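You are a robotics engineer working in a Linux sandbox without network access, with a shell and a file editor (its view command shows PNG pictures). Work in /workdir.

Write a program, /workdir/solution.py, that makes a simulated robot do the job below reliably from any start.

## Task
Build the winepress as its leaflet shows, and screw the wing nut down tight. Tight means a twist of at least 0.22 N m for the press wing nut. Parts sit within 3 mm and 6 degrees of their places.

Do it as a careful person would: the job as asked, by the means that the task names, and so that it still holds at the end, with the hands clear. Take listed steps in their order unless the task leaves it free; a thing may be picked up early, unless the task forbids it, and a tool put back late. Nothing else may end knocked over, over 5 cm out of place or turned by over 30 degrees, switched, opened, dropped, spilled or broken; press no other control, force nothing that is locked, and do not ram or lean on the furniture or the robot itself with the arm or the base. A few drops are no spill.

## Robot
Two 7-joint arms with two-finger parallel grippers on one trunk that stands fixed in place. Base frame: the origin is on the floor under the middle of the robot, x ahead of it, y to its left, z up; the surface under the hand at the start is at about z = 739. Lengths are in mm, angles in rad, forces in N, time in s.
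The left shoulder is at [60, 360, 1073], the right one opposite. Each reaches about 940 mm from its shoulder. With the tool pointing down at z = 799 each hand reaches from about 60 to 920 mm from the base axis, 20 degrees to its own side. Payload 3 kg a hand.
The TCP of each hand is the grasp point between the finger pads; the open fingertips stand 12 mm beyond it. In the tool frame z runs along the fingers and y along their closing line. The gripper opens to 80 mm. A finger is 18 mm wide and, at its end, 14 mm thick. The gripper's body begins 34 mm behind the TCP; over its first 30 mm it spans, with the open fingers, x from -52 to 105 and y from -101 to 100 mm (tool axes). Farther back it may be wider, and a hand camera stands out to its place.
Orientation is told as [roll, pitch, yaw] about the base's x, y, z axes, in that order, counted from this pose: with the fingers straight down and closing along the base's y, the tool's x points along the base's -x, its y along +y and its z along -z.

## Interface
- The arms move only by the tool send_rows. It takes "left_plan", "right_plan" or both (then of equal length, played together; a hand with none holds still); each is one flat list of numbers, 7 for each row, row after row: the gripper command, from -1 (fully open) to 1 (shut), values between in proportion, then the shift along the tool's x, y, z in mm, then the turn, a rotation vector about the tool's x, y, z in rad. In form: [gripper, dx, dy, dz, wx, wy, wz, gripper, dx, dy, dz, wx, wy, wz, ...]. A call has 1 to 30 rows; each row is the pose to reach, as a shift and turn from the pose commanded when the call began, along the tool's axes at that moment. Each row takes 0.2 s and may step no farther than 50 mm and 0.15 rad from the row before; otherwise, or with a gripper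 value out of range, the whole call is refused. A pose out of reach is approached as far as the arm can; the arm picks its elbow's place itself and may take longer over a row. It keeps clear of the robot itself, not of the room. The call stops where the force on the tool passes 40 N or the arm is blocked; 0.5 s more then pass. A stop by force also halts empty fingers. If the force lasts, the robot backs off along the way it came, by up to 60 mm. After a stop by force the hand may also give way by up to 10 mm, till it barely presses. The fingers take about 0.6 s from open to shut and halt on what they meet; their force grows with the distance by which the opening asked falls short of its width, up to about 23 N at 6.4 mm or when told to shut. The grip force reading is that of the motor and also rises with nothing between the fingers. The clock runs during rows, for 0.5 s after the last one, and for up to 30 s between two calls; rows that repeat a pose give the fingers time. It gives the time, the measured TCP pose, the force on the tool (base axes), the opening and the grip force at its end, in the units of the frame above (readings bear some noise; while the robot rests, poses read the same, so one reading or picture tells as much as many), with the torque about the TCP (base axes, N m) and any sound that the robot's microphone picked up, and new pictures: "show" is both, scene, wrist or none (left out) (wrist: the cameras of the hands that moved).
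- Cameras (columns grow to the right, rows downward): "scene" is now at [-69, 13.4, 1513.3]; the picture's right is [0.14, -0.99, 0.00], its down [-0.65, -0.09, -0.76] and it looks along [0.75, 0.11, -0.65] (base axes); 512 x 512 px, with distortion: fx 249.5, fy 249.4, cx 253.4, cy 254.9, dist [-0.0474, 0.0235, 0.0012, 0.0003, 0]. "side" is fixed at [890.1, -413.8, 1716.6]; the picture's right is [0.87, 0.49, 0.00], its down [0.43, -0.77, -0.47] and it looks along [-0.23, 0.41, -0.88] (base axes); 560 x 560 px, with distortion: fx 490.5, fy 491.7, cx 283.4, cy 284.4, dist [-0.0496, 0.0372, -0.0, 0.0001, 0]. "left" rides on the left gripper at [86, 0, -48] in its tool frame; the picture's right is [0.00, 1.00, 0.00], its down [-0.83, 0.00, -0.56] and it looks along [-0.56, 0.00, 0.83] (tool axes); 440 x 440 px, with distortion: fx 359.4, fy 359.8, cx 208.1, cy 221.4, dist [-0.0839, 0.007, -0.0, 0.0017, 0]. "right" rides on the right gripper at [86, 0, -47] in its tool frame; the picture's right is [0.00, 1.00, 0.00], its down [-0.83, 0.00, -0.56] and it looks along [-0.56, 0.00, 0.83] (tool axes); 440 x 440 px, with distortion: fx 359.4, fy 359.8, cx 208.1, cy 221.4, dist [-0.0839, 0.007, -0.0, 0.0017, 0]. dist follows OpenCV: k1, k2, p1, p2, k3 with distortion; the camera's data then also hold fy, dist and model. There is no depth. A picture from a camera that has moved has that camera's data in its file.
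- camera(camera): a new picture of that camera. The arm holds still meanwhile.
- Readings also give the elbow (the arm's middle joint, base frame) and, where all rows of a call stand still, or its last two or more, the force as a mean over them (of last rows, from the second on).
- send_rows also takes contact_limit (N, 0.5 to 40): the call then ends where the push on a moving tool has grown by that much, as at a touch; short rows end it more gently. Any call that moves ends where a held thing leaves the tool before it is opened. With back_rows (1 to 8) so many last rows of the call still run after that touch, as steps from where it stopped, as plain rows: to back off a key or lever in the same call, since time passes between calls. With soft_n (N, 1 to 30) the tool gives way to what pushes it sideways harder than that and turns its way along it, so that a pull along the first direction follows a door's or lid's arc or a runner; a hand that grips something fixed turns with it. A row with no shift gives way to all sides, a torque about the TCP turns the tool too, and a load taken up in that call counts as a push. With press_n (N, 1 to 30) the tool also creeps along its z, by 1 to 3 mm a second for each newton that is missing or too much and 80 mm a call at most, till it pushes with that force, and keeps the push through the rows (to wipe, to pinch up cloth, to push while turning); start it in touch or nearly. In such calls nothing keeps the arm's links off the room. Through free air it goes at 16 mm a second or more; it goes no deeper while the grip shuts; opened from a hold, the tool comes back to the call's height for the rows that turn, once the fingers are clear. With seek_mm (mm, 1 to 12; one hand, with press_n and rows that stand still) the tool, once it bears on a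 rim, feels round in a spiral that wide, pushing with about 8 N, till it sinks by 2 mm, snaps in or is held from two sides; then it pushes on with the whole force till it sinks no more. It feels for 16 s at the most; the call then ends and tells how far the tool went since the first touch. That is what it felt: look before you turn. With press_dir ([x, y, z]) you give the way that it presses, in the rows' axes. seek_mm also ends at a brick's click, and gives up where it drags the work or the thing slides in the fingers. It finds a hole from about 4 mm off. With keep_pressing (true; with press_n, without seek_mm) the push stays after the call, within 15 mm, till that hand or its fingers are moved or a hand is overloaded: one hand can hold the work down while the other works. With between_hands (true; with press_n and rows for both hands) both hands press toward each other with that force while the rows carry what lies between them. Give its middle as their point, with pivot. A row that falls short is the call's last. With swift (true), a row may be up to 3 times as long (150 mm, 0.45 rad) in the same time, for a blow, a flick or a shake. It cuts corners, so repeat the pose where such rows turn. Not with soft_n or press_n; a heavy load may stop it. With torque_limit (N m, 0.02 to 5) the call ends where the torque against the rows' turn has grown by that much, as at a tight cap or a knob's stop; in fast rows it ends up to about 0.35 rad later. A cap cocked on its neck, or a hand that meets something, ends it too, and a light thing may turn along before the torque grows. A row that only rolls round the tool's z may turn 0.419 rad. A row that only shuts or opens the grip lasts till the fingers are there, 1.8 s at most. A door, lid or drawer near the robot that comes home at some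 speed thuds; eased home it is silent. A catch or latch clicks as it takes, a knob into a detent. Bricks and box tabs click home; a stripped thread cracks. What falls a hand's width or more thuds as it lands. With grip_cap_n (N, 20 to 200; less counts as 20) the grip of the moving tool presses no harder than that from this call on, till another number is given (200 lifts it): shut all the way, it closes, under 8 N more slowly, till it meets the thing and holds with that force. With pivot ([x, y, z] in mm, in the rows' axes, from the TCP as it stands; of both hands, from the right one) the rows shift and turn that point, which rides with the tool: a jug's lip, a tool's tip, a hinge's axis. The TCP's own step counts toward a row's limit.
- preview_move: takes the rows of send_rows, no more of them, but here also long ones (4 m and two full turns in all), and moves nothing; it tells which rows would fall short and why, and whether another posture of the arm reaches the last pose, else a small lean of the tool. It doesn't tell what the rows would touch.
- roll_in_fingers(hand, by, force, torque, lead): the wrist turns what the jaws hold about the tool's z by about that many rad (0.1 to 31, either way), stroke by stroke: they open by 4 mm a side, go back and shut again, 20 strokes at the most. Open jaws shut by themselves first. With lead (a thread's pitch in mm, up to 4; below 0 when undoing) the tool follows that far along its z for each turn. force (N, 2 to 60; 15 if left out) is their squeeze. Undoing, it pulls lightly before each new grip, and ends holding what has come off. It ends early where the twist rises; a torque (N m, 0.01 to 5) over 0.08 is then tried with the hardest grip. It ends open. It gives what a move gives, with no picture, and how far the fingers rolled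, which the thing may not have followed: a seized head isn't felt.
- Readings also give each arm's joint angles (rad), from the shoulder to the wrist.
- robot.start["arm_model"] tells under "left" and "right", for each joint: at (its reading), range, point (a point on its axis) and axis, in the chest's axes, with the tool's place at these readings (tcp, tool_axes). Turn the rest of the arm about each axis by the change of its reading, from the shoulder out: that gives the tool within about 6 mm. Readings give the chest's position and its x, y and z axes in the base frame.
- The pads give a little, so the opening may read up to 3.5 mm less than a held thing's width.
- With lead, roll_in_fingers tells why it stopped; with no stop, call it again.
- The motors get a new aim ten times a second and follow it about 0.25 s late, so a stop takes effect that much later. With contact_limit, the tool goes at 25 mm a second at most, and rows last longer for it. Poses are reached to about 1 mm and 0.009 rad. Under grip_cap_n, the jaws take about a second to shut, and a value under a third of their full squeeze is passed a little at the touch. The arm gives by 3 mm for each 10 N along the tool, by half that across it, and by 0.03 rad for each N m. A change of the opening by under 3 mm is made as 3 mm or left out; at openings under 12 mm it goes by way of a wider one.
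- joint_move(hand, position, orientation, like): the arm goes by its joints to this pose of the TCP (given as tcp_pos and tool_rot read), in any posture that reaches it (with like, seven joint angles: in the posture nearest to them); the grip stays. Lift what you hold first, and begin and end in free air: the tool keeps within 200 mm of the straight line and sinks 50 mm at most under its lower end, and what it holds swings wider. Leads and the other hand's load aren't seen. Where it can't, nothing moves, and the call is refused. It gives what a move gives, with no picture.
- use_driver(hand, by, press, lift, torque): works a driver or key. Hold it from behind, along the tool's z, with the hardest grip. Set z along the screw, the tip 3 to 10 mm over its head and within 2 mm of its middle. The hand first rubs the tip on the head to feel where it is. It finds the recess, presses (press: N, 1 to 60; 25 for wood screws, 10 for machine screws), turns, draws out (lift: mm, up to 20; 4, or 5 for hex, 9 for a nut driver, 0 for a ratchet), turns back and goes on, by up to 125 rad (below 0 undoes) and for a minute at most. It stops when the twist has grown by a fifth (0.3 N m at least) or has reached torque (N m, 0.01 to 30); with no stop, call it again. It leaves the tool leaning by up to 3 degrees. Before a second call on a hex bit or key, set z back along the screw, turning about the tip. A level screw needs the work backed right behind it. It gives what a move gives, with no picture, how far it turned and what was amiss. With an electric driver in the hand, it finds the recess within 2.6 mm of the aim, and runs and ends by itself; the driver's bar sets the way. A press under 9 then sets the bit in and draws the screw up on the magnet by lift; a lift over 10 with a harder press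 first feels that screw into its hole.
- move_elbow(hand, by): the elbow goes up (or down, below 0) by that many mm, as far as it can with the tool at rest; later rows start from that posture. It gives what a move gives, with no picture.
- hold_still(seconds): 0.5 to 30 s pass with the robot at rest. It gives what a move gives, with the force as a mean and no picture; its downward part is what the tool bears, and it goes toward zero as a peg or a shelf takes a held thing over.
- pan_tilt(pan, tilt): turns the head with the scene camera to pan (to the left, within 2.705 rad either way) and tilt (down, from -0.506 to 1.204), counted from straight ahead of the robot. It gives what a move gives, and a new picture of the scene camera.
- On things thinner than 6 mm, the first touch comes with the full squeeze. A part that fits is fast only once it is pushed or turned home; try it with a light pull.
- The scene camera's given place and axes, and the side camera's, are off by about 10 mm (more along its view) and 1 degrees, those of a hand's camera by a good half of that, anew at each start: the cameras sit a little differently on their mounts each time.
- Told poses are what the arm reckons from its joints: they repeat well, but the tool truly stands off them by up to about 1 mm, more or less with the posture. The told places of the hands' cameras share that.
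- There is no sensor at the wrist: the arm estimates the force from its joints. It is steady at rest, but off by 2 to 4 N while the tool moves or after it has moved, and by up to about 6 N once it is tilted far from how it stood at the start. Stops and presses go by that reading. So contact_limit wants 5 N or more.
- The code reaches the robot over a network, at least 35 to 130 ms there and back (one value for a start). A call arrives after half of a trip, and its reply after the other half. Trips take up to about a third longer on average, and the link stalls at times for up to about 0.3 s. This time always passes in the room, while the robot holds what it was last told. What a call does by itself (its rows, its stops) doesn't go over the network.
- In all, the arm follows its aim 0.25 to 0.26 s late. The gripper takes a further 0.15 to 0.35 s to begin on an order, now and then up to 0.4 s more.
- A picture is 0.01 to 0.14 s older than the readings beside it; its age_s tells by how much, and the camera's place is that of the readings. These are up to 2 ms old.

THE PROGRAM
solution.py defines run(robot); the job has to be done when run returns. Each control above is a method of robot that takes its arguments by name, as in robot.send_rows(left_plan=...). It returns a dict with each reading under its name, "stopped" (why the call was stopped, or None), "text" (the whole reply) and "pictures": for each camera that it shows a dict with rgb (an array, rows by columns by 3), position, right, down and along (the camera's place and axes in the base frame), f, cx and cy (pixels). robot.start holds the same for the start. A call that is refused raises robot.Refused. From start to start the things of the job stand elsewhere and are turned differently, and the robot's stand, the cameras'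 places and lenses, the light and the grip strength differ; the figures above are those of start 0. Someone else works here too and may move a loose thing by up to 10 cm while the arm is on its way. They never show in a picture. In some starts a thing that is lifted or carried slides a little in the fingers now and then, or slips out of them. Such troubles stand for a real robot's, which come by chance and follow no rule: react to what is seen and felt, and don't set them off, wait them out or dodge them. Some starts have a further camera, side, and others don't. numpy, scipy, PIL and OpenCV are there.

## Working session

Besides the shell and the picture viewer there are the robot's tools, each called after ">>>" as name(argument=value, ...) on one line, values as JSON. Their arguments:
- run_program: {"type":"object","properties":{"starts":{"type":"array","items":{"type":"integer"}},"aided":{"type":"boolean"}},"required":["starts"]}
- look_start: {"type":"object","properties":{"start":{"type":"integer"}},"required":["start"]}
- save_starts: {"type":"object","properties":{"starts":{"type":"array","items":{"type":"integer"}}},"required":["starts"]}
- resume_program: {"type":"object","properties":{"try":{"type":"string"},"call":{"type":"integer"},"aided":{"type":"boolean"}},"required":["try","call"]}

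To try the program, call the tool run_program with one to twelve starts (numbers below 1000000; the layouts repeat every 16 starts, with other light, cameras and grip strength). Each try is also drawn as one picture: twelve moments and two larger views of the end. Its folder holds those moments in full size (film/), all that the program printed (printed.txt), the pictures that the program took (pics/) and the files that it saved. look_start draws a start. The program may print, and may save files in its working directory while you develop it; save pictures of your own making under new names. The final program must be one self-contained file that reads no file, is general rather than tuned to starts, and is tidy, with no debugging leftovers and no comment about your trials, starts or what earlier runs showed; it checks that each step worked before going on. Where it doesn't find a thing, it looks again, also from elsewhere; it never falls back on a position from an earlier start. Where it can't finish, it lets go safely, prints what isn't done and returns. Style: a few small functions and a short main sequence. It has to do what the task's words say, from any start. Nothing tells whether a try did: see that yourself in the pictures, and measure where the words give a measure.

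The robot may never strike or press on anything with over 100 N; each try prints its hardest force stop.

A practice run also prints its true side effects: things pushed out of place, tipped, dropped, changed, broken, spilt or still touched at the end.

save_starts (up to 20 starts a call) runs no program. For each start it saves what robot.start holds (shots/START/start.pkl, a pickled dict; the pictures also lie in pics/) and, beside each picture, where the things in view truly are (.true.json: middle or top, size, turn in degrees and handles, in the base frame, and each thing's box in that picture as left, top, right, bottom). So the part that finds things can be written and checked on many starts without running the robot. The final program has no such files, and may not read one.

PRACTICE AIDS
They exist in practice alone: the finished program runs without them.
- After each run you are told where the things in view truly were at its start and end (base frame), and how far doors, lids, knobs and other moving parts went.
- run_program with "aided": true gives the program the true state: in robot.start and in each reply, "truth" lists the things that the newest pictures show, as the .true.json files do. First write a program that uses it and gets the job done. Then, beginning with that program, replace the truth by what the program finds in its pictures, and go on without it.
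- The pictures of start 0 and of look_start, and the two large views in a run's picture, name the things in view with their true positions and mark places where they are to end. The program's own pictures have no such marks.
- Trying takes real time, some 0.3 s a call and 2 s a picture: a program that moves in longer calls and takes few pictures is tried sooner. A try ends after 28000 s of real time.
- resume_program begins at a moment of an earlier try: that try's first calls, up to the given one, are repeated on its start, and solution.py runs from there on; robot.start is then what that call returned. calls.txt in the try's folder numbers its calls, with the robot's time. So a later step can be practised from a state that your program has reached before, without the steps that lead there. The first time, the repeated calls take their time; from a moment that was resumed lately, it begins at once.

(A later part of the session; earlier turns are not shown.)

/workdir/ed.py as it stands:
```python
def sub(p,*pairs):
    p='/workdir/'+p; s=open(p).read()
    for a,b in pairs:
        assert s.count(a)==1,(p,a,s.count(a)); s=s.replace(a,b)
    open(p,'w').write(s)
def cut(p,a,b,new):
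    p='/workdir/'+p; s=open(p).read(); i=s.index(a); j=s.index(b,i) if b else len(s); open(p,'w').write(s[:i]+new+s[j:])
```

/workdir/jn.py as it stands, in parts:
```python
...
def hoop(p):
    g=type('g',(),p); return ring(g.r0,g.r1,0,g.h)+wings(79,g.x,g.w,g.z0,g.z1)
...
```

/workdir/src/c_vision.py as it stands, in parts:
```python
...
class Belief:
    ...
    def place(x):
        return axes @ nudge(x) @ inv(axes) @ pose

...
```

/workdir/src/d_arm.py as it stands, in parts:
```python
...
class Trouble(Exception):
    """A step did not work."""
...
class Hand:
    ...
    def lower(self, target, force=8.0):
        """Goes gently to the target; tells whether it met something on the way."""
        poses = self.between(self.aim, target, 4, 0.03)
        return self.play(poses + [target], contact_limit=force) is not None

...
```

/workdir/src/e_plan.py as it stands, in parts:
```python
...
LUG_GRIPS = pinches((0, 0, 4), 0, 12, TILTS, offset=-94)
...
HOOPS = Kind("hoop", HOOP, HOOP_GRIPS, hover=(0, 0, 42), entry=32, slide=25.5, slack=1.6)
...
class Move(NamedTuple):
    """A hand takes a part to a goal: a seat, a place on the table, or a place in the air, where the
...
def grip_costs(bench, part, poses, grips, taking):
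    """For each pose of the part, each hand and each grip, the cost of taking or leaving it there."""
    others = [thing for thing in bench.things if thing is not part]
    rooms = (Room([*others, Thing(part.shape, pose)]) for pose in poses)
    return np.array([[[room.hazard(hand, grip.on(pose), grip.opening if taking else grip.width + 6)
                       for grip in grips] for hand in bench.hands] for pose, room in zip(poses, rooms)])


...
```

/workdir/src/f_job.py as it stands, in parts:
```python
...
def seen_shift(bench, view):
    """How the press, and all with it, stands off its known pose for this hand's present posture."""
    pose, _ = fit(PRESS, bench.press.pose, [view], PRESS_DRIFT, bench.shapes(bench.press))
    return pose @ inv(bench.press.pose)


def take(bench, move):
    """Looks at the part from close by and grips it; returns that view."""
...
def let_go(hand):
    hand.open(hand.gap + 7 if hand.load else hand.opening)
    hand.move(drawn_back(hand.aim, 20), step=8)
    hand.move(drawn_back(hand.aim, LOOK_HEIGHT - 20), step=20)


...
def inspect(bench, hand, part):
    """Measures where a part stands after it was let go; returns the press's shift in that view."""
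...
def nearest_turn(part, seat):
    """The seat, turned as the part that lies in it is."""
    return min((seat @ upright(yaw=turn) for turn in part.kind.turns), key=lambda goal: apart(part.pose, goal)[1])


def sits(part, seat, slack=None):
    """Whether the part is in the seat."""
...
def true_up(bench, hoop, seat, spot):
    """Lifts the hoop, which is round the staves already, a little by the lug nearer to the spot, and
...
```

```bash
cd /workdir && cat src/e_plan.py
```

```text
# --------------------------------------------------------------------------------------- planning

LOOK_HEIGHT = 55.0
MEETING_PLACE = (620, 0, 1000)


class Grip(NamedTuple):
    """A way to hold a part: the tool's pose in the part's frame and the width between the pads. It
    serves to "fit" the part in, only to "carry" it about, or only to "drag" it over the table.
    Where the fingers come askew, they turn the part on the table as they close."""
    pose: np.ndarray
    width: float
    cost: float = 0.0
    use: str = "carry"
    skew: float = 0.0

    @property
    def opening(self):
        """How wide the fingers are on their way to the part."""
        return (self.width + 18 * abs(np.sin(self.skew))) / np.cos(self.skew) + (8 if self.use == "drag" else 14)

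    def on(self, pose):
        """The tool's pose when it takes the part from this pose."""
        tool = pose @ self.pose
        return frame(tool[:3, 3], spin([0, 0, self.skew]) @ tool[:3, :3]) if self.skew else tool


def pinches(centre, yaw, width, tilts, offset=0.0, cost=0.0, use="fit"):
    """Grips from both sides that close across the yaw, with the fingertips down to the centre's
    height. Offset and tilt both go away from the camera's side."""
    poses = [frame((offset, 0, 11.5 * np.cos(t) + 9 * abs(np.sin(t))), spin([0, t, 0]) @ DOWN) for t in tilts]
    return [Grip(upright(*centre, yaw + side) @ pose, width, cost + abs(tilt) - 0.2 * tilt, use)
            for side in (0, pi) for pose, tilt in zip(poses, tilts)]


def swivels(centres, turn, width):
    """Grips from all round the closing line, which the turn takes from the part's y axis."""
    return [Grip(frame(centre, spin(turn) @ spin([0, angle, 0])) @ upright(z=-back, yaw=side), width, 1 + back / 20)
            for centre in centres for angle in np.arange(36) * pi / 18 for side in (0, pi) for back in (3, 8)]


def resting(shape, up):
    """The pose of a shape that rests on level ground with this direction upward."""
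    axes = Rotation.align_vectors([[0, 0, 1]], [up])[0].as_matrix()
    low, high = np.sort(np.vstack(shape.corners) @ axes.T, axis=0)[[0, -1]]
    return frame([*-(low + high)[:2] / 2, -low[2]], axes)


class Kind(NamedTuple):
    """A sort of part. It looks the same after each of its turns. It comes in over its seat at hover,
    begins to engage entry mm above the seat, is let go slide mm above it, and sits if it is then seen
    within slack mm and lean rad. When it has fallen over it is righted with the further grips, by way of the
    poses in which one of the ups points upward."""
    name: str
    shape: Shape
    grips: list
    turns: tuple = (0, pi)
    hover: tuple = (0, 0, 16)
    entry: float = 5.0
    slide: float = 0.0
    slack: float = 2.5
    lean: float = 0.07
    further_grips: list = []
    ups: tuple = ()


ROUND = tuple(np.arange(12) * pi / 6)
TILTS = (0, 0.2, -0.2, 0.35, -0.35, 0.5, -0.5)
BOARD_GRIPS = [*pinches((0, 25.65, 20.5), 0, 20.1, (0.3, 0.4, 0.55), offset=26),
               *pinches((0, 25.65, 20.5), 0, 20.1, TILTS, cost=0.5)]
BOARD_SWIVELS = swivels([(0, 29.5, 7)], (0, 0, 0), 54)
BLOCK_GRIPS = [*pinches((0, 0, 8), 0, 20.2, (0.3, 0.4, 0.55), offset=26),
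               *pinches((0, 0, 8), 0, 20.2, TILTS, cost=0.5),
               *pinches((0, 0, 26), pi / 2, 30, TILTS, cost=2, use="drag"),
               *pinches((39.9, 0, 26), pi / 2, 5, TILTS, cost=4, use="drag"),
               *pinches((-39.9, 0, 26), pi / 2, 5, TILTS, cost=4, use="drag")]
BLOCK_SWIVELS = [*swivels([(-28, 0, 13), (0, 0, 15), (28, 0, 13)], (0, 0, 0), 20.2),
                 *swivels([(-10, 0, 15), (10, 0, 15)], (pi / 2, 0, 0), 30)]
STAVE_GRIPS = [*pinches((0, 0, 80), pi / 2, 10, (0, 0.15, -0.15, 0.3, -0.3)),
               *pinches((0, 0, 70), 0, 34, TILTS, cost=0.6)]
STAVE_SWIVELS = [*swivels([(0, 0, z) for z in (12, 45, 78)], (0, 0, 0), 34),
                 *swivels([(0, 0, z) for z in (12, 42, 83)], (0, 0, pi / 2), 10)]
HOOP_GRIPS = [grip for x in (-91.5, 91.5) for grip in pinches((x, 0, 8), pi / 2, 29, TILTS)]
LUG_GRIPS = pinches((0, 0, 4), 0, 12, TILTS, offset=-94)
PLATE_GRIPS = [*chain(*(pinches((0, 0, 10.5), yaw, 34, TILTS) for yaw in ROUND[:6])),
               *chain(*(pinches((0, 0, 10.5), k * pi / 18, 34, (0.5, 0.62, 0.75, 0.88), offset=4) for k in range(18)))]
NUT_GRIPS = pinches((0, 0, 4.5), 0, 30, TILTS)
NUT_SWIVELS = [*swivels([(-32, 0, 14), (32, 0, 14)], (0, 0, 0), 12.2),
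               *swivels([(-32, 0, 14), (32, 0, 14)], (pi / 2, 0, 0), 15.8)]

BOARDS = Kind("board", BOARD, BOARD_GRIPS, turns=(0,), hover=(0, 7, 27), entry=18,
              further_grips=BOARD_SWIVELS, ups=((0, 0, -1),))
BLOCKS = Kind("block", BLOCK, BLOCK_GRIPS, further_grips=BLOCK_SWIVELS,
              ups=((1, 0, 0), (-1, 0, 0), (0, 1, 0), (0, -1, 0), (0, 0, -1)))
STAVES = Kind("stave", STAVE, STAVE_GRIPS, hover=(0, 0, 27), entry=18, slide=7.5, slack=4.5, lean=0.045,
              further_grips=STAVE_SWIVELS, ups=((1, 0, 0.095), (-1, 0, 0.095), (0, 1, 0), (0, -1, 0)))
HOOPS = Kind("hoop", HOOP, HOOP_GRIPS, hover=(0, 0, 42), entry=32, slide=25.5, slack=1.6)
PLATES = Kind("plate", PLATE, PLATE_GRIPS, turns=ROUND, hover=(0, 0, 50), entry=41)
NUTS = Kind("wing nut", NUT, NUT_GRIPS, turns=ROUND, hover=(0, 0, 19), entry=9.5, slack=4,
            further_grips=NUT_SWIVELS, ups=((0, 0, -1), *product((-0.22, 0.22), (-1, 1), (0,))))


class Thing:
    """Something on the table; a part has a kind."""

    def __init__(self, shape, pose, kind=None):
        self.shape, self.pose, self.kind = shape, pose, kind
        self.trail = []  # the poses in which it has been seen
        self.used = []  # the grips by which it has been taken

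    def cost(self, grip):
        """A grip's cost, which grows once it has been needed twice and so seems not to serve."""
        return grip.cost + 1.5 * max(0, sum(used.pose is grip.pose for used in self.used) - 1)

    @property
    def middle(self):
        return apply(self.pose, self.shape.bounds.mean(0))

    @property
    def fallen(self):
        return self.pose[2, 2] < 0.99


class Move(NamedTuple):
    """A hand takes a part to a goal: a seat, a place on the table, or a place in the air, where the
    other hand takes it over by the next grip."""
    hand: Hand
    part: Thing
    grip: Grip
    goal: np.ndarray
    to_seat: bool = False
    next_grip: Grip = None

    @property
    def release(self):
        """The part's pose when it is let go."""
        return raised(self.goal, self.part.kind.slide * self.to_seat)


def gripper_boxes(gap):
    return np.array(finger_boxes(gap) + [np.add(b, (-2, 2) * 3) for b in BODY_BOXES])


@cache
def gripper_shape(gap):
    return Shape("grey", [box(*sides) for sides in gripper_boxes(gap)], pitch=4)


def load_box(shape, held):
    """The box round a held part, in the tool frame."""
    corners = apply(held, np.vstack(shape.corners))
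    return np.array([corners.min(0), corners.max(0)]).T.ravel()


def drawn_back(pose, by):
    """The tool's pose moved upward, but square to the line on which the fingers close."""
    way = [0, 0, 1] - pose[2, 1] * pose[:3, 1]
    return frame(by * way / norm(way)) @ pose


def backed(pose, by):
    """The tool's pose moved back along its fingers."""
    return pose @ upright(z=-by)


class Room:
    """The things that a hand has to keep clear of."""

    def __init__(self, things):
        self.cloud = np.vstack([apply(thing.pose, thing.shape.cloud) for thing in things]).astype(np.float32)

    def clearance(self, pose, boxes, floor=TABLE):
        """How near the boxes, which ride on the pose, come to anything, up to 25 mm."""
        middles, halves = (boxes[:, 1::2] + boxes[:, ::2]) / 2, (boxes[:, 1::2] - boxes[:, ::2]) / 2
        lowest = (apply(pose, middles)[:, 2] - halves @ abs(pose[2, :3])).min()
        if lowest < floor:
            return 0.0
        near = apply(inv(pose), self.cloud[self.cloud[:, 2] > lowest - 25])
        near = near[((near > boxes[:, ::2].min(0) - 25) & (near < boxes[:, 1::2].max(0) + 25)).all(1)]
        gaps = [np.square(np.maximum(abs(near - middle) - half, 0)).sum(1).min(initial=625)
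                for middle, half in zip(middles, halves)]
        return min(np.sqrt(min(gaps)), lowest - floor)

    def hazard(self, hand, pose, gap):
        """The cost of going down to a pose with the fingers so wide; infinite if it can't be done."""
        lean = np.arccos(np.clip(-pose[2, 2], -1, 1))
        if lean > 0.95 or gap > 80 or not (hand.reaches(pose) and hand.reaches(drawn_back(pose, LOOK_HEIGHT))):
            return np.inf
        least, boxes = 25.0, gripper_boxes(gap)
        for height in (0, 12, 25, 45, 70, 100):
            least = min(least, self.clearance(drawn_back(pose, height), boxes))
            if least < 0.5:
                return np.inf
        wrist_room = min(norm(self.cloud - point, axis=1).min() for point in hand.housing(pose))
        if wrist_room < 66:
            return np.inf
        stretch = 30 - hand.spare_reach(drawn_back(pose, LOOK_HEIGHT))
        excess = [3 - least, 100 - wrist_room, stretch, abs(hand.wrist_turn(pose)) - 2.7, lean - 0.55]
        return np.maximum(excess, 0) @ [0.3, 0.03, 0.02, 2, 2]

    def route(self, hand, start, end, boxes, margin):
        """The corners of the lowest free way up, across and down, or None. Where the arm can't go as
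        high as that at full stretch, the way across bends in toward the shoulder."""
        ups = [[pose] + [raised(pose, by) for by in range(12, 360, 12) if hand.spare_reach(raised(pose, by)) > margin]
               for pose in (start, end)]
        for bend, height in product((0, 60, 150), min(start[2, 3], end[2, 3]) + np.arange(0, 360, 12)):
            up, over = (min(poses, key=lambda pose: abs(pose[2, 3] - height)) for poses in ups)
            way = hand.between(up, over, 15, 0.12)
            corners = [up, over]
            if bend:
                middle = way[len(way) // 2]
                inward = (hand.shoulder - middle[:3, 3]) * [1, 1, 0]
                corners.insert(1, raised(frame(bend * inward / norm(inward)) @ middle, max(0, height - middle[2, 3])))
                way = hand.between(up, corners[1], 15, 0.12) + hand.between(corners[1], over, 15, 0.12)
            if (all(hand.spare_reach(pose) > margin / 2 for pose in way)
                    and all(self.clearance(pose, boxes, TABLE + 30) > 6 + margin for pose in [up, *way[::-1]])):
                return [*corners, end]
        return None

    def allows(self, move):
        """Whether there is a free way for the move: through the air, or straight over the table."""
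        hand, part, grip = move.hand, move.part, move.grip
        start, end, boxes = grip.on(part.pose), move.release @ grip.pose, gripper_boxes(grip.width)
        outline = part.shape.bounds.T.reshape(1, 6)
        if grip.skew and not self.clearance(start @ inv(grip.pose), outline, -np.inf):
            return False
        if grip.use != "drag":
            return self.route(hand, start, end, np.vstack([boxes, load_box(part.shape, inv(grip.pose))]), margin=8)
        gaps = [min(self.clearance(pose, boxes), self.clearance(pose @ inv(grip.pose), outline, -np.inf))
                for pose in [start, *hand.between(start, end, 8, 1)]]
        return min(gaps[2:]) > 0.8 * min(gaps[0], 5)


def grip_costs(bench, part, poses, grips, taking):
    """For each pose of the part, each hand and each grip, the cost of taking or leaving it there."""
    others = [thing for thing in bench.things if thing is not part]
    rooms = (Room([*others, Thing(part.shape, pose)]) for pose in poses)
    return np.array([[[room.hazard(hand, grip.on(pose), grip.opening if taking else grip.width + 6)
                       for grip in grips] for hand in bench.hands] for pose, room in zip(poses, rooms)])


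def seat_costs(bench, part, goals, grips):
    """For each goal in the press, each hand and each grip, the cost of setting the part in. The goals
    are left to the hand that is nearer to them."""
    costs = grip_costs(bench, part, [raised(goal, part.kind.slide) for goal in goals], grips, taking=False)
    distances = np.array([[norm(goal[:2, 3] - hand.shoulder[:2]) for hand in bench.hands] for goal in goals])
    bias = np.maximum(0, 0.9 + 0.004 * (distances - distances[:, ::-1]))
    return costs + bias[..., None] + [0 if grip.use == "fit" else np.inf for grip in grips]


def best_move(bench, part, grips, goals, costs, to_seat, limit=99.0):
    """The cheapest move of the part for which there is a free way, given the costs at its goals."""
    turns = np.array([apart(part.pose, goal)[1] for goal in goals])[:, None, None]
    costs = costs + grip_costs(bench, part, [part.pose], grips, taking=True) + [*map(part.cost, grips)]
    costs += turns * [1e5 if grip.use == "drag" else 0.05 for grip in grips]
    room = bench.room(part)
    for goal, hand, grip in zip(*np.unravel_index(np.argsort(costs, axis=None)[:25], costs.shape)):
        if costs[goal, hand, grip] > limit:
            break
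        move = Move(bench.hands[hand], part, grips[grip], goals[goal], to_seat)
        if room.allows(move):
            return move
    return None


def free_places(bench, part, ups):
    """Poses in which the part could wait on the table: at the few spots with the most room, and
    a short way from where it stands."""
    taken = KDTree(bench.room(part).cloud[:, :2])
    spots = np.array(list(product(range(590, 860, 20), range(-380, 520, 20))))
    merits, chosen = np.minimum(taken.query(spots)[0], 150) - 0.1 * norm(spots - (650, 100), axis=1), []
    for spot in spots[np.argsort(-merits)]:
        if len(chosen) < 5 and all(norm(spot - other) > 130 for other in chosen):
            chosen.append(spot)
    rests = [resting(part.shape, up) for up in [(0, 0, 1), *ups]]
    places = [upright(*spot, TABLE, yaw) @ rest for spot in chosen for rest in rests for yaw in np.arange(8) * pi / 4]
    if abs(part.pose[2, 3] - TABLE) < 3 and not part.fallen:
        nearby = (frame(shift) @ part.pose for shift in lathe((0, 80), (0, 140), angles=ROUND))
        places += [place for place in nearby if norm(spots - place[:2, 3], axis=1).min() < 15]
    return [place for place in places if taken.query(apply(place, part.shape.points[::5])[:, :2])[0].min() > 15]


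def detour(bench, part, goals):
    """The first move of the cheapest chain of moves by way of the table to one of the goals, or None."""
    grips = part.kind.grips + (part.kind.further_grips if part.fallen else [])
    places = free_places(bench, part, part.kind.ups if part.fallen else ())
    if not places:
        return None
    waits = grip_costs(bench, part, places, grips, taking=True)
    moves = waits + [grip.cost + 2 for grip in grips]
    onward = (moves + seat_costs(bench, part, goals, grips).min(0)).min((1, 2))
    for _ in range(3):
        onward = np.minimum(onward, (moves + (waits + onward[:, None, None]).min(0)).min((1, 2)))
    skews = (0, 0.4, -0.4, 0.7, -0.7, 1, -1) if part.fallen else (0,)
    moves = (best_move(bench, part, [grip._replace(skew=skew) for grip in grips], places,
                       waits + onward[:, None, None], to_seat=False) for skew in skews)
    return next(filter(None, moves), None)


def can_meet(first, second):
    """Whether two grippers can come to these grips on one part, and leave them, without touching."""
    for still, moving in ((first, second), (second, first)):
        room = Room([Thing(gripper_shape(still.width), still.pose)])
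        boxes = gripper_boxes(moving.opening)
        if any(room.clearance(backed(moving.pose, by), boxes, -np.inf) < 3 for by in (0, 20, 40, 70)):
            return False
    return True


def meeting_poses(giver, first, second):
    """Poses of a part in the air at which two grips on it point down and in from either side."""
    a, b = first.pose[:3, 2], second.pose[:3, 2]
    axes = Rotation.align_vectors([(0, 0, -1), (0, -giver.sign, 0)], [a + b, a - b])[0].as_matrix()
    return [frame(MEETING_PLACE, spin([0, 0, yaw]) @ spin([0, -0.2, 0]) @ axes) for yaw in (0, 0.4, -0.4)]


def turn_over(bench, part):
    """A move by which the part gets to the other hand, held so that it can be stood up, or None."""
    firsts, seconds = part.kind.further_grips, [grip for grip in part.kind.grips if grip.use == "fit"]
    costs = grip_costs(bench, part, [part.pose], firsts, taking=True)[0] + [*map(part.cost, firsts)]
    spreads = np.array([[np.arccos(np.clip(a.pose[:3, 2] @ b.pose[:3, 2], -1, 1)) for b in seconds] for a in firsts])
    costs = costs[..., None] + [grip.cost for grip in seconds] + np.where(abs(spreads - 2) < 0.8, spreads, np.inf)
    for hand, i, j in zip(*np.unravel_index(np.argsort(costs, axis=None), costs.shape)):
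        if costs[hand, i, j] == np.inf:
            break
        giver, first, second = bench.hands[hand], firsts[i], seconds[j]
        for pose in meeting_poses(giver, first, second):
            turns = giver.wrist_turn(pose @ first.pose), bench.other(giver).wrist_turn(pose @ second.pose)
            if np.abs(turns).max() < 2.5 and can_meet(first, second):
                return Move(giver, part, first, pose, next_grip=second)
    return None


def plan(bench, parts, seats):
    """The next move: a part straight to a seat, the farthest part first, or else a way round."""
    kind = parts[0].kind
    goals = [seat @ upright(yaw=turn) for seat in seats for turn in kind.turns]
    parts = sorted(parts, key=lambda part: -min(norm(part.pose[:2, 3] - h.shoulder[:2]) for h in bench.hands))
    costs = seat_costs(bench, parts[0], goals, kind.grips)
    moves = chain((best_move(bench, part, kind.grips, goals, costs, to_seat=True, limit=3.5) for part in parts),
                  (detour(bench, part, goals) for part in parts[::-1]),
                  (best_move(bench, part, kind.grips, goals, costs, to_seat=True) for part in parts),
                  (turn_over(bench, part) for part in parts if part.fallen and kind.further_grips))
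    return next(filter(None, moves), None)
```

```bash
cd /workdir && cat src/c_vision.py; cat mk.py; ls runs | tail -15; cat stop.py stop2.py skew.py
```

```text
# ----------------------------------------------------------------------------------------- seeing

EDGE_NOISE = 1.5
CELL = 2.0


class View:
    """A picture of a hand camera."""

    def __init__(self, picture, hand):
        axes = np.array([picture["right"], picture["down"], picture["along"]]).T
        self.told = frame(picture["position"], Rotation.from_matrix(axes).as_matrix())
        self.hand, self.tool = hand, hand.pose
        self.focal = np.array([picture["f"], picture.get("fy", picture["f"])])
        self.centre = np.array([picture["cx"], picture["cy"]])
        self.lens = np.array(picture.get("dist", np.zeros(5)), float)
        colour = cv2.GaussianBlur(np.log(picture["rgb"].astype(np.float32) + 12), (0, 0), 0.7)
        grey = colour.mean(2, keepdims=True)
        self.image = np.dstack([grey, 2 * (colour - grey)])
        self.twin = None  # an image with another background; only edges that it shows too then count
        self.tint = cv2.blur(colour[..., :1] - colour[..., 1:], (2, 2))
        self.fingers = Solid([box(*np.add(b, (-1.5, 1.5, 0, 0, -1, 1))) for b in finger_boxes(hand.gap)])

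    @property
    def pose(self):
        return self.told @ self.hand.mount

    def pixels(self, points):
        local = apply(inv(self.pose), points)
        x, y = np.clip(local[..., :2] / np.maximum(local[..., 2:], 1), -1.5, 1.5).T
        k1, k2, p1, p2, k3 = self.lens
        r = x * x + y * y
        scale = 1 + r * (k1 + r * (k2 + r * k3))
        bent = [x * scale + 2 * p1 * x * y + p2 * (r + 2 * x * x), y * scale + p1 * (r + 2 * y * y) + 2 * p2 * x * y]
        return np.array(bent).T * self.focal + self.centre

    def coloured(self, colour):
        """1 on and next to the pixels of that colour."""
        distances = {name: norm(self.tint - self.hand.table_tint - tint, axis=2) for name, tint in TINTS.items()}
        mask = (distances[colour] < np.min(list(distances.values()), axis=0) + 0.03).astype(np.uint8)
        return cv2.dilate(cv2.medianBlur(mask, 3), np.ones((5, 5))).astype(np.float32)

    def cover(self, solids, margin=0):
        """The pixels that these convex solids cover."""
        mask = np.zeros(self.image.shape[:2], np.uint8)
        for corners in solids:
            cv2.fillConvexPoly(mask, cv2.convexHull(self.pixels(corners).round().astype(np.int32)), 1)
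        return cv2.dilate(mask, np.ones((2 * margin + 1,) * 2))

    def open_pixels(self, hidden=()):
        """1 where neither a finger nor one of the hidden things is in the way."""
        things = [(self.fingers, self.tool), *hidden]
        mask = 1 - self.cover([apply(pose, corners) for shape, pose in things for corners in shape.corners], margin=3)
        return cv2.erode(mask, np.ones((5, 5)), borderValue=0).astype(np.float32)

    def visible(self, shape, pose, others=()):
        """The indices of the shape's edge points that show as edges in this picture."""
        eye = apply(inv(pose), self.pose[:3, 3])
        sight = eye - shape.points
        sight /= norm(sight, axis=1, keepdims=True)
        face1, face2 = (sight * shape.n1).sum(1), (sight * shape.n2).sum(1)
        facing = np.where(shape.crisp, np.maximum(face1, face2) > 0.12, face1 * face2 < 0)
        pixels = self.pixels(apply(pose, shape.points))
        seen = np.flatnonzero(facing & ((pixels > 3) & (pixels < np.subtract(self.image.shape[1::-1], 4))).all(1))
        for other, place in [(self.fingers, self.tool), (shape, pose), *others]:
            relative = inv(place) @ pose
            seen = seen[~other.hides(apply(relative, eye), apply(relative, shape.points[seen]))]
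        return seen

    def profiles(self, pixels, normals, offsets):
        """The strength of edges across the normals, at these offsets from the pixels."""
        line = pixels[:, None] + offsets[:, None] * normals[:, None]
        across, along = 0.5 * normals[:, None], 1.3 * normals[:, None, ::-1] * [1, -1]
        steps = [sum(sample(image, line + k * along + across) - sample(image, line + k * along - across)
                     for k in (-1, 0, 1)) for image in (self.image, self.twin) if image is not None]
        return norm(steps, axis=3).min(0) / 3


def sample(image, pixels):
    return cv2.remap(image, pixels.astype(np.float32), None, cv2.INTER_CUBIC)


class Belief:
    """What is known of some unknowns: their mean and covariance."""

    def __init__(self, spread):
        self.mean, self.cov = np.zeros(len(spread)), np.diag(np.square(spread))

    def update(self, view, shape, place, others=()):
        """Fits the shape, which stands at place(unknowns), to a view. Returns how many of its
        edge points lie on edges of the picture, and how many should."""
        x, cov, root = self.mean, self.cov, np.linalg.cholesky(self.cov)
        for reach in (0, 3, 2, 1.5, 1.5):
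            if reach in (0, 3):
                seen = view.visible(shape, place(x), others)
            if len(seen) < 20:
                return np.zeros(2)
            pixels, normals, slopes = linearise(view, shape, seen, place, x)
            if not reach:
                x = x + rough_step(view, pixels, normals, slopes, cov)
                continue
            offsets, strengths = nearest_edges(view, pixels, normals, reach)
            step = np.zeros(len(x))
            for _ in range(4):
                weights = strengths / (1 + (4 * (offsets - slopes @ step) / reach) ** 2) / EDGE_NOISE ** 2
                cov = inv(inv(self.cov) + slopes.T @ (weights[:, None] * slopes))
                step = cov @ (slopes.T @ (weights * offsets) + inv(self.cov) @ (self.mean - x))
            x = x + step
        self.mean, self.cov = x, cov
        hits = (strengths * (abs(offsets - slopes @ step) < 0.8)) @ importance(slopes @ root)
        coloured = sample(view.coloured(shape.colour), pixels[None]).mean()
        return np.array([hits * min(1, coloured / 0.75), len(seen)])


def linearise(view, shape, seen, place, x):
    """The edge points' pixels and normals, and how each unknown moves them along the normals."""
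    points = shape.points[seen]
    pixels = view.pixels(apply(place(x), points))
    tangents = view.pixels(apply(place(x), points + shape.tangents[seen] / 2)) - pixels
    normals = tangents[:, ::-1] * [-1, 1] / (norm(tangents, axis=1, keepdims=True) + 1e-9)
    slopes = [((view.pixels(apply(place(x + 1e-4 * unit), points)) - pixels) * normals).sum(1) / 1e-4
              for unit in np.eye(len(x))]
    return pixels, normals, np.array(slopes).T


def importance(slopes):
    """How much each edge point tells that the others don't; short edges get their say this way."""
    shares = (slopes @ inv(slopes.T @ slopes + 20 * np.eye(slopes.shape[1])) * slopes).sum(1) + 1e-9
    return shares / shares.mean()


def rough_step(view, pixels, normals, slopes, cov):
    """Tries many likely changes of the unknowns; returns the one that puts most points on edges."""
    some = slice(None, None, len(pixels) // 500 + 1)
    slopes, root = slopes[some], np.linalg.cholesky(cov)
    reach = int(np.clip(3 * norm(slopes @ root, axis=1).max(), 4, 60))
    edges = view.profiles(pixels[some], normals[some], np.arange(-reach, reach + 0.1, 0.5))
    edges = np.maximum(edges - cv2.blur(edges, (17, 1)), 0)
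    edges *= importance(slopes @ root)[:, None] / (edges + 0.03)
    random, best = np.random.default_rng(0), np.zeros((1, len(cov)))
    for spread in (1.2, 0.5, 0.25, 0.12):
        tries = np.vstack([best, best[random.integers(len(best), size=1500)]
                           + spread * random.normal(size=(1500, len(cov)))])
        columns = np.clip(2 * (tries @ (slopes @ root).T + reach) + 0.5, 0, 4 * reach).astype(int)
        blurred = cv2.GaussianBlur(edges, (0, 1), max(1, 0.2 * spread * reach))
        merit = blurred[np.arange(len(edges)), columns].mean(1) * np.exp(-0.008 * (tries ** 2).sum(1))
        best = tries[np.argsort(-merit)[:20]]
    return root @ best[0]


def nearest_edges(view, pixels, normals, reach):
    """The offset to the best edge near each pixel, and its clearness from 0 to 1."""
    offsets = np.arange(-reach - 0.5, reach + 0.6, 0.5)
    edges = view.profiles(pixels, normals, offsets)
    before, here, after = edges[:, :-2], edges[:, 1:-1], edges[:, 2:]
    merit = np.sqrt(here) * np.exp(-0.7 * (offsets[1:-1] / reach) ** 2) * ((here >= before) & (here > after))
    best = np.arange(len(pixels)), merit.argmax(1)
    shift = 0.25 * (before - after)[best] / np.minimum((before - 2 * here + after)[best], -1e-6)
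    found = merit[best] > 0
    return (offsets[1:-1][best[1]] + shift) * found, np.clip((here[best] - 0.012) / 0.04, 0, 1) * found


def fit(shape, pose, views, spread, others=(), axes=None):
    """The best pose near the given one, and the share of the shape's edges that the views confirm.
    The spread is that of the shifts and turns in the frame axes, by default a level one at the pose."""
    axes = frame(pose[:3, 3]) if axes is None else axes
    belief = Belief(spread)

    def place(x):
        return axes @ nudge(x) @ inv(axes) @ pose

    hits, points = sum(belief.update(view, shape, place, others) for view in views)
    return place(belief.mean), hits / max(points, 40)


class Search:
    """Looks for a shape on a stretch of the table, by the level edges that several views show."""

    def __init__(self, shape, views, area, known=()):
        self.shape, self.views = shape, views
        self.grid = np.moveaxis(np.mgrid[area[0]:area[1]:CELL, area[2]:area[3]:CELL], 0, 2)
        self.masks = [np.dstack([view.open_pixels(known), view.coloured(shape.colour)]) for view in views]
        self.levels = {}

    def edge_maps(self, height):
        """For each of 12 directions, how clearly an edge of that direction shows in each cell."""
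        if height not in self.levels:
            points = np.dstack([self.grid, np.full(self.grid.shape[:2], TABLE + height)])
            angles = np.arange(12)[:, None, None].astype(np.float32) * pi / 12
            total, count = 0, 0.2
            for view, mask in zip(self.views, self.masks):
                pixels = view.pixels(points)
                flat = sample(view.image, pixels)
                free, coloured = np.moveaxis(sample(mask, pixels) > 0.7, 2, 0)
                gx, gy = cv2.Sobel(flat, -1, 0, 1, scale=1 / 8), cv2.Sobel(flat, -1, 1, 0, scale=1 / 8)
                cos, sin = (gy * gy - gx * gx).sum(2), -2 * (gx * gy).sum(2)
                size = np.hypot(cos, sin) + 1e-9
                match = np.maximum((cos * np.cos(2 * angles) + sin * np.sin(2 * angles)) / size, 0) ** 2
                total, count = total + match * (free * coloured * size / (size + 0.002)), count + free
            self.levels[height] = (total / count).astype(np.float32)
        return self.levels[height]

    def candidates(self, rest, count):
        """The likeliest poses of the shape, lying on the table as rest tells, with their merits."""
        shape = self.shape
        points, tangents = apply(rest, shape.points), shape.tangents @ rest[:3, :3].T
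        upward = np.maximum(shape.n1 @ rest[2, :3], shape.n2 @ rest[2, :3]) > 0.4
        keep = np.flatnonzero(upward & shape.sharp & (abs(tangents[:, 2]) < 0.25) & (points[:, 2] < 120))
        keep = keep[~shape.hides(apply(inv(rest), [0, 0, 1e4]), shape.points[keep])]
        keep = keep[np.random.default_rng(0).permutation(len(keep))[:240]]
        points, directions = points[keep], np.arctan2(tangents[keep, 1], tangents[keep, 0])
        pad, (rows, columns) = int(norm(points[:, :2], axis=1).max() / CELL) + 2, self.grid.shape[:2]
        heights = (points[:, 2] / 3).round() * 3
        maps = {h: np.pad(self.edge_maps(h), ((0, 0), (pad, pad), (pad, pad))) for h in set(heights)}
        best, best_yaw = np.zeros((2, rows, columns), np.float32)
        for yaw in np.arange(-pi, pi, 1.3 / pad):
            merit = np.zeros((rows, columns), np.float32)
            cells = (turned(points, yaw)[:, :2] / CELL).round().astype(int) + pad
            for (i, j), height, direction in zip(cells, heights, np.round((directions + yaw) * 12 / pi)):
                merit += maps[height][int(direction) % 12, i:i + rows, j:j + columns]
            best_yaw[merit > best] = yaw
            best = np.maximum(best, merit)
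        peaks = np.argwhere(best == cv2.dilate(best, np.ones((9, 9))))
        peaks = sorted(map(tuple, peaks), key=lambda cell: -best[cell])[:count]
        return [(upright(*self.grid[cell], TABLE, best_yaw[cell]) @ rest, best[cell] / len(points)) for cell in peaks]


class Hunt:
    """Looks for a part that may lie any way up, also on other things, by the edges in several views
    that none of the known things accounts for."""

    def __init__(self, shape, views, area, known):
        self.shape, self.views, self.random = shape, views, np.random.default_rng(0)
        self.distances = [self.strange_edges(view, known) for view in views]
        self.some = self.random.choice(np.flatnonzero(shape.sharp), 70, replace=False)
        self.grid = np.moveaxis(np.mgrid[area[0]:area[1]:4, area[2]:area[3]:4, TABLE - 6:TABLE + 170:4], 0, 3)
        self.taken = self.grid[..., 2] < TABLE - 3
        for other, pose in known:
            local = apply(inv(pose), self.grid)
            near = ((local > other.bounds[0]) & (local < other.bounds[1])).all(3)
            pieces = np.array_split(local[near], 20)
            self.taken[near] |= np.concatenate([other.holds(piece, -2) for piece in pieces])

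    def strange_edges(self, view, known):
        """For each of 8 directions, each pixel's distance to such an edge of that direction."""
        smooth = cv2.GaussianBlur(view.image, (0, 0), 0.7)
        doubled = ((cv2.Sobel(smooth, -1, 1, 0) + 1j * cv2.Sobel(smooth, -1, 0, 1)) ** 2).sum(2)
        slope = 125 * np.sqrt(doubled)
        grain = cv2.medianBlur(np.clip(abs(slope), 0, 255).astype(np.uint8), 25)
        slope *= 10 / np.clip(grain, 6, 18)
        edges = cv2.Canny(slope.real.astype(np.int16), slope.imag.astype(np.int16), 24, 40, L2gradient=True) > 0
        printed = view.cover([apply(pose, shape.points) for shape, pose in known if shape is LEAFLET])
        free = view.open_pixels() * view.coloured(self.shape.colour) * (1 - printed)
        for shape, pose in known:
            seen = view.visible(shape, pose, [other for other in known if other[1] is not pose])
            ends = [view.pixels(apply(pose, shape.points[seen] + k * shape.tangents[seen])) for k in (-1.5, 1.5)]
            cv2.polylines(free, list(np.stack(ends, 1).round().astype(np.int32)), False, 0, thickness=4)
        masks = [edges & (free > 0) & (np.cos(np.angle(doubled) - pi - k * pi / 4) > 0.6) for k in range(8)]
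        return np.array([cv2.distanceTransform((~mask).astype(np.uint8), cv2.DIST_L2, 3) for mask in masks])

    def look_up(self, index, points, tangents=None):
        """How far the points are from strange edges in one view, in mm, and which are in its picture."""
        view, distances = self.views[index], self.distances[index]
        pixels = view.pixels(points)
        cells = np.clip(pixels.round(), 0, np.subtract(distances.shape[:0:-1], 1)).astype(int)
        if tangents is None:
            distances = distances.min(0)[cells[..., 1], cells[..., 0]]
        else:
            way = view.pixels(points + tangents) - pixels
            directions = (np.arctan2(way[..., 1], way[..., 0]) * 8 / pi).round().astype(int) % 8
            distances = distances[directions, cells[..., 1], cells[..., 0]]
        return distances * norm(points - view.pose[:3, 3], axis=-1) / view.focal[0], (abs(cells - pixels) < 1).all(-1)

    def seeds(self, count):
        """Points in the room, drawn where the views agree on a strange edge."""
        points = self.grid[~self.taken]
        total, views = 0, 0.7
        for index in range(len(self.views)):
            distances, inside = self.look_up(index, points)
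            total, views = total + inside * np.exp(-(distances / 2.5) ** 2), views + inside
        chances = (total / views) ** 5 + 1e-12
        return self.random.choice(points, count, p=chances / chances.sum())

    def merits(self, places, turns, blur):
        """For each of many poses, the share of the shape's edges that lie near strange ones, less the
        share that lies in other things."""
        shape, axes = self.shape, turns.as_matrix()
        points, tangents = (v[self.some] @ axes.transpose(0, 2, 1) for v in (shape.points, shape.tangents))
        total, count = 0, 20
        for index, view in enumerate(self.views):
            sight = (view.pose[:3, 3] - places)[:, None] @ axes - shape.points[self.some]
            facing = np.maximum((sight * shape.n1[self.some]).sum(2), (sight * shape.n2[self.some]).sum(2)) > 0
            distances, inside = self.look_up(index, points + places[:, None], tangents)
            total += (facing * inside / (1 + (distances / blur) ** 2)).sum(1)
            count += (facing * inside).sum(1)
        cells = ((points + places[:, None] - self.grid[0, 0, 0]) / 4).round().astype(int)
        return total / count - self.taken.take(np.ravel_multi_index(cells.T, self.taken.shape, "clip")).mean(0)

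    def guesses(self, seeds, ups):
        """Poses with a point of the shape at each seed; half of them have one of the ups upward."""
        count, random = len(seeds), self.random
        directions = np.where(random.random((count, 1)) < 0.5, random.choice(ups, count), random.normal(size=(count, 3)))
        polar = np.arctan2(np.hypot(*directions.T[:2]), directions[:, 2])
        angles = [random.uniform(-pi, pi, count), -polar, -np.arctan2(directions[:, 1], directions[:, 0])]
        turns = Rotation.from_euler("ZYZ", np.transpose(angles))
        return seeds - turns.apply(random.choice(self.shape.points, count)), turns

    def candidates(self, ups):
        """The likeliest poses, and the very best turned over. They come from many guesses, of which
        the better ones are improved step by step."""
        places, turns = self.guesses(self.seeds(60000), ups)
        merits = np.concatenate([self.merits(places[i:i + 3000], turns[i:i + 3000], 5) for i in range(0, 60000, 3000)])
        middle = self.shape.bounds.mean(0)
        for keep, size in zip(np.geomspace(200, 12, 16).astype(int), np.geomspace(6, 0.8, 16)):
            best = np.argsort(-merits)[:keep].repeat(30)
            steps = size * self.random.normal(size=(len(best), 6)) * (self.random.random((len(best), 6)) < 0.5)
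            steps[::30] = 0
            middles = places[best] + turns[best].apply(middle + steps[:, :3])
            turns = turns[best] * Rotation.from_rotvec(steps[:, 3:] / 25)
            places = middles - turns.apply(middle)
            merits = self.merits(places, turns, 0.7 + 0.7 * size)
            best = merits.reshape(-1, 30).argmax(1) + 30 * np.arange(keep)
            places, turns, merits = places[best], turns[best], merits[best]
        poses = [frame(places[i], turns[i].as_matrix()) for i in np.argsort(-merits)]
        return poses + [poses[0] @ frame(middle, spin(pi * axis)) @ frame(-middle) for axis in np.eye(3)]


"""mk.py final | dev [run_dir call] [extra.py]"""
import sys,glob,pickle
a=sys.argv[1:]
s=''.join(open(f).read() for f in sorted(glob.glob('src/*.py'))).rstrip()+'\n'
if a[0]=='dev':
    s+=open('devlib.py').read()+open('dev_tail.py').read()
    if len(a)>2:
        s+=f"BASE={a[2]}\nRESUME=[m for n,m in pickle.load(open('/workdir/{a[1]}/rec.pkl','rb'))[2] if n=={a[2]}][0]\n"
    if a[-1].endswith('.py'): s+=open(a[-1]).read()
open('solution.py','w').write(s); compile(s,'solution.py','exec')
028_start42
028_start43
028_start44
028_start49
029_start34
029_start44
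029_start45
029_start47
029_start48
029_start51
029_start53
029_start55
029_start56
029_start57
030_start34
def _stop(b): raise Diverged('stop')
screw_down=_stop
_adv=advance; CNT=[0]
def advance(*a):
    CNT[0]+=1
    if CNT[0]>2: raise Diverged('stop')
    return _adv(*a)
_bm=best_move
def best_move(bench,part,grips,*a,**k):
    if part.fallen and abs(grips[0].skew)<0.6: return None
    return _bm(bench,part,grips,*a,**k)
_adv=advance; CNT=[0]
def advance(*a):
    CNT[0]+=1
    if CNT[0]>2: raise Diverged('stop')
    return _adv(*a)
```

```bash
cd /workdir && ls old; ls runs/029_start34; grep -n "def true_up" -A 32 runs/029_start34/solution.py 2>/dev/null | head -60; cat ed.py; cat dev_tail.py
```

```text
ba.py
d2.py
lay.py
ortho.py
src_ctx3
calls.txt
film
film.png
log.txt
pics
printed.txt
rec.pkl
solution.py
1520:def true_up(bench, hoop, seat):
1521-    """Shifts the hoop, which is round the staves already, by a lug to its very place."""
1522-    costs = grip_costs(bench, hoop, [hoop.pose], LUG_GRIPS, taking=True)[0] + [*map(hoop.cost, LUG_GRIPS)]
1523-    if costs.min() == np.inf:
1524-        raise Trouble("the hoop is askew and out of reach")
1525-    hand, grip = np.unravel_index(costs.argmin(), costs.shape)
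1526-    move = Move(bench.hands[hand], hoop, LUG_GRIPS[grip], nearest_turn(hoop, seat), True)
1527-    view = take(bench, move)
1528-    move.hand.lower(seen_shift(bench, view) @ move.goal @ move.grip.pose, force=12)
1529-    let_go(move.hand)
1530-    hoop.pose = move.goal
1531-    inspect(bench, move.hand, hoop)
1532-
1533-
1534-def advance(bench, loose, empty):
1535-    """Brings one of the loose parts to an empty seat, or nearer to it; those that fell come first."""
1536-    if loose[0].kind is HOOPS and sits(loose[0], empty[0], slack=8):
1537-        true_up(bench, loose[0], empty[0])
1538-        return
1539-    groups = [[part] for part in loose if part.fallen or bench.on_press(part)] + [loose]
1540-    move = next(filter(None, (plan(bench, group, empty) for group in groups)), None)
1541-    if not move:
1542-        spot = loose[0].middle
1543-        relocate(bench, loose[0])
1544-        if norm(loose[0].middle - spot) < 3:
1545-            raise Trouble(f"no way was found to take the {loose[0].kind.name} to its place")
1546-        return
1547-    take(bench, move)
1548-    hand = drag(move) if move.grip.use == "drag" else carry(bench, move)
1549-    inspect(bench, hand, move.part)
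1550-
1551-
1552-def empty_hands(bench):
def sub(p,*pairs):
    p='/workdir/'+p; s=open(p).read()
    for a,b in pairs:
        assert s.count(a)==1,(p,a,s.count(a)); s=s.replace(a,b)
    open(p,'w').write(s)
def cut(p,a,b,new):
    p='/workdir/'+p; s=open(p).read(); i=s.index(a); j=s.index(b,i) if b else len(s); open(p,'w').write(s[:i]+new+s[j:])
# ---- dev only
import traceback, sys, os
LOG=[]; REC=None; LAST={}
def show(T):
    y,l=yaw_and_lean(T[:3,:3]); return f'[{T[0,3]:.1f} {T[1,3]:.1f} {T[2,3]:.1f} y{np.degrees(y):.0f} l{np.degrees(l[0]):.1f},{np.degrees(l[1]):.1f}]'
def vec(v,n=1): return '('+' '.join(f'{x:.{n}f}' for x in v)+')'
def ncalls(): return (REC.i if hasattr(type(REC),'Refused') else len(REC.calls))+globals().get('BASE',0)
def log(*a): LOG.append(f'{ncalls():4d} '+' '.join(map(str,a)))
NAMES={id(v):k for k,v in list(globals().items()) if isinstance(v,Shape)}
FITS=[]; KEEP=False
_fit=fit
def fit(shape,pose,views,spread,others=(),axes=None):
    T,sc=_fit(shape,pose,views,spread,others,axes); LAST['score']=sc
    if spread in (AT_REST,UNMOVED) and len(views)>1: LAST['multi'].append((NAMES[id(shape)],sc,norm(Thing(shape,T).middle-Thing(shape,pose).middle)))
    if axes is not None: LAST.setdefault('inhand',[]).append((sc,T))
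    elif len(views)==1 and shape is not SPOUT:
        log('   fit',NAMES.get(id(shape)),f'{sc:.2f}',vec((T-pose)[:3,3]),vec(np.degrees(twist(T@inv(pose)))))
    return T,sc
_play=Hand.play
def play(s,poses,**o):
    try: r=_play(s,poses,**o)
    except Lost: log('SLIPPED',s.reading['stopped'],show(s.pose),s.gap); raise
    if r or 'seek_mm' in o: log('   play',s.side,o.keys(),str(r)[:75],'err',vec((s.pose-poses[-1])[:3,3]),'F',vec(s.read('force')),'z',round(s.pose[2,3],1))
    if 'seek_mm' in o: log('   seek',s.reading['text'][:400].replace('\n',' '))
    return r
Hand.play=play
def wrapf(name,before=None,after=None):
    f=globals()[name]
    def g(*a,**k):
        if before: before(*a,**k)
        r=f(*a,**k)
        if after: after(r,*a,**k)
        return r
    globals()[name]=g
def snap(b):
    K={id(v):k for k,v in globals().items() if isinstance(v,Kind)}
    H=[{k:(dict(v) if k=='reading' else (b.things.index(v) if v else None) if k=='load' else v) for k,v in h.__dict__.items() if k!='robot'} for h in b.hands]
    for h in H: h['reading'].pop('pictures',None)
    return dict(things=[(NAMES[id(t.shape)],K.get(id(t.kind)),{k:v for k,v in t.__dict__.items() if k not in('shape','kind','used')}) for t in b.things],hands=H)
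def restore(b,s):
    b.things=[]
    for sh,k,d in s['things']:
        t=Thing(globals()[sh],d['pose'],globals().get(k)); t.__dict__.update(d); b.things.append(t)
    b.press=b.things[0]
    for h,d in zip(b.hands,s['hands']):
        h.__dict__.update(d); h.load=b.things[d['load']] if d.get('load') else None
def mark(b,*a,**k):
    if not hasattr(type(REC),'Refused'):
        s=snap(b); s['arg']=[b.things.index(x) for x in a if isinstance(x,Thing) and x in b.things]; REC.marks.append((ncalls(),s))
def b_take(b,m): log('MOVE',m.part.kind.name,m.hand.side,f'w{m.grip.width} tilt {np.arcsin(m.grip.pose[2,0]):.2f}'+(f' SKEW {m.grip.skew}' if m.grip.skew else ''),'' if m.to_seat else 'RELAY',show(m.part.pose),'->',show(m.goal))
for n in('advance','stroke_start','recover','still_built'): wrapf(n,mark)
def a_still(r,b,s):
    log('   checked' if r else 'CHECK FAILED',*LAST['parts'])
wrapf('check_on',lambda b,p,v:LAST.update(multi=[],pose=p.pose),lambda r,b,p,v:LAST['parts'].append(p.kind.name[:2]+'/'.join(f'{100*sc:.0f}' for n,sc,d in LAST['multi'])+('' if p.pose is LAST['pose'] else '!')))
wrapf('true_up',lambda *a:log('TRUE_UP'))
wrapf('still_built',lambda b,s:LAST.update(multi=[],parts=[]),a_still)
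wrapf('half_turn',None,lambda r,h,slowly:log('   half_turn',r,h.read('torque')[2]))
wrapf('take',b_take,lambda r,b,m:log('   gap',m.hand.gap,'force',m.hand.read('grip_force')))
wrapf('set_in',None,lambda r,m,feel:log('   set_in' if r else 'NOT IN',round((m.hand.pose@m.hand.held-m.release)[2,3],1)))
wrapf('empty_hands',lambda b:log('EMPTY_HANDS',repr(sys.exc_info()[1])))
_unw=Hand.unwind
def unw(s): a=s.read('joint angles'); _unw(s); log('UNWIND',s.side,vec(a,2),vec(s.read('joint angles'),2),s.reading['stopped'])
Hand.unwind=unw
wrapf('hand_over',None,lambda r,b,m:log('HANDED',m.hand.side,'->',r.side,r.gap))
wrapf('set_aside',lambda b,h:log('ASIDE'))
def b_refit(b,h,v): LAST['inhand']=[]; LAST['held']=h.held
def a_refit(r,b,h,v):
    T=v.tool@h.held; sc=[s for s,P in LAST['inhand'] if np.allclose(P,T)]; d=(h.held-LAST['held'])[:3,3]; a=np.degrees(twist(h.held@inv(LAST['held'])))
    log('   held' if sc and norm(d)<3.5 and norm(a)<3 else 'HELD',f'{sc[0]:.2f}' if sc else 'unseen %.2f'%max(s for s,_ in LAST['inhand']),vec(d),vec(a))
    if KEEP: FITS.append((ncalls(),v,h.load.shape,T))
wrapf('refit_load',b_refit,a_refit)
def truths(h,p):
    return [(t['centre'],t['yaw'],t['tilt']) for t in h.reading.get('truth',[]) or [] if norm(np.array(t['centre'])-p.middle)<15]
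wrapf('inspect',None,lambda r,b,h,p:log('   stands',show(inv(b.press.pose)@p.pose if b.on_press(p) else p.pose),*truths(h,p)))
wrapf('hunt',lambda b,p,v,a:LAST.update(t=time.time()),lambda r,b,p,v,a:log('HUNT',p.kind.name,len(v),f'{r[1]:.2f}',show(r[0]),round(time.time()-LAST['t'])))
wrapf('relocate',None,lambda r,b,p:log('RELOCATED',vec(p.middle),*[truths(h,p) for h in b.hands]))
wrapf('calibrate',None,lambda r,h:log('calib',h.side,vec(h.mount[:3,3]),show(r)))
wrapf('take_stock',None,lambda r,b,v:log('things',r,*[NAMES[id(t.shape)][:3]+vec(t.pose[:2,3],0) for t in b.things if t.kind is not STAVES]))
_survey=survey
def survey(b):
    LAST['bench']=b
    if not RESUME: return _survey(b)
    restore(b,RESUME)
    if RESUME.get('arg') and b.things[RESUME['arg'][0]].kind is not NUTS and RECOVER: recover(b,b.things[RESUME['arg'][0]])
RESUME=None; BASE=0; RECOVER=True
_run=run
def run(robot):
    global REC
    REC=robot if isinstance(robot,Player) else Recorder(robot)
    try: _run(REC)
    except Diverged as e: log('DIVERGED',e)
    except Exception as e: m='EXC '+repr(e)+' at '+' '.join(f'{f.name}:{f.lineno}' for f in traceback.extract_tb(e.__traceback__)[-9:] if f.name!='g'); log(m); print(m)
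    finally:
        if REC is not robot: REC.save(); open('log.txt','w').write('\n'.join(LOG)+'\n')

_call=Hand.call
def call(s,c,**a):
    r=_call(s,c,**a); t=[l for l in r['text'].split('\n') if any(w in l for w in ('sound','hear','thud','crack','click','leant'))]
    if t: log('SOUND',*t)
    return r
Hand.call=call
```

```bash
cd /workdir && python - <<'E'
from ed import *
cut('src/f_job.py','def true_up(','    groups = [[part] for part in loose if part.fallen','''def true_up(bench, hoop, seat):
    """Shifts the hoop, which is round the staves already, by a lug to its very place."""
    costs = grip_costs(bench, hoop, [hoop.pose], LUG_GRIPS, taking=True)[0] + [*map(hoop.cost, LUG_GRIPS)]
    if costs.min() == np.inf:
        raise Trouble("the hoop is askew and out of reach")
    hand, grip = np.unravel_index(costs.argmin(), costs.shape)
    move = Move(bench.hands[hand], hoop, LUG_GRIPS[grip], nearest_turn(hoop, seat), True)
    view = take(bench, move)
    move.hand.lower(seen_shift(bench, view) @ move.goal @ move.grip.pose, force=12)
    let_go(move.hand)
    hoop.pose = move.goal
    inspect(bench, move.hand, hoop)


def advance(bench, loose, empty):
    """Brings one of the loose parts to an empty seat, or nearer to it; those that fell come first."""
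    if loose[0].kind is HOOPS and sits(loose[0], empty[0], slack=8):
        true_up(bench, loose[0], empty[0])
        return
''')
sub('src/e_plan.py',('slack=4.5, lean=0.045','slack=4.5, lean=0.1'))
E
python mk.py dev runs/029_start57 282 stop2.py
```

```text
(no output)
```

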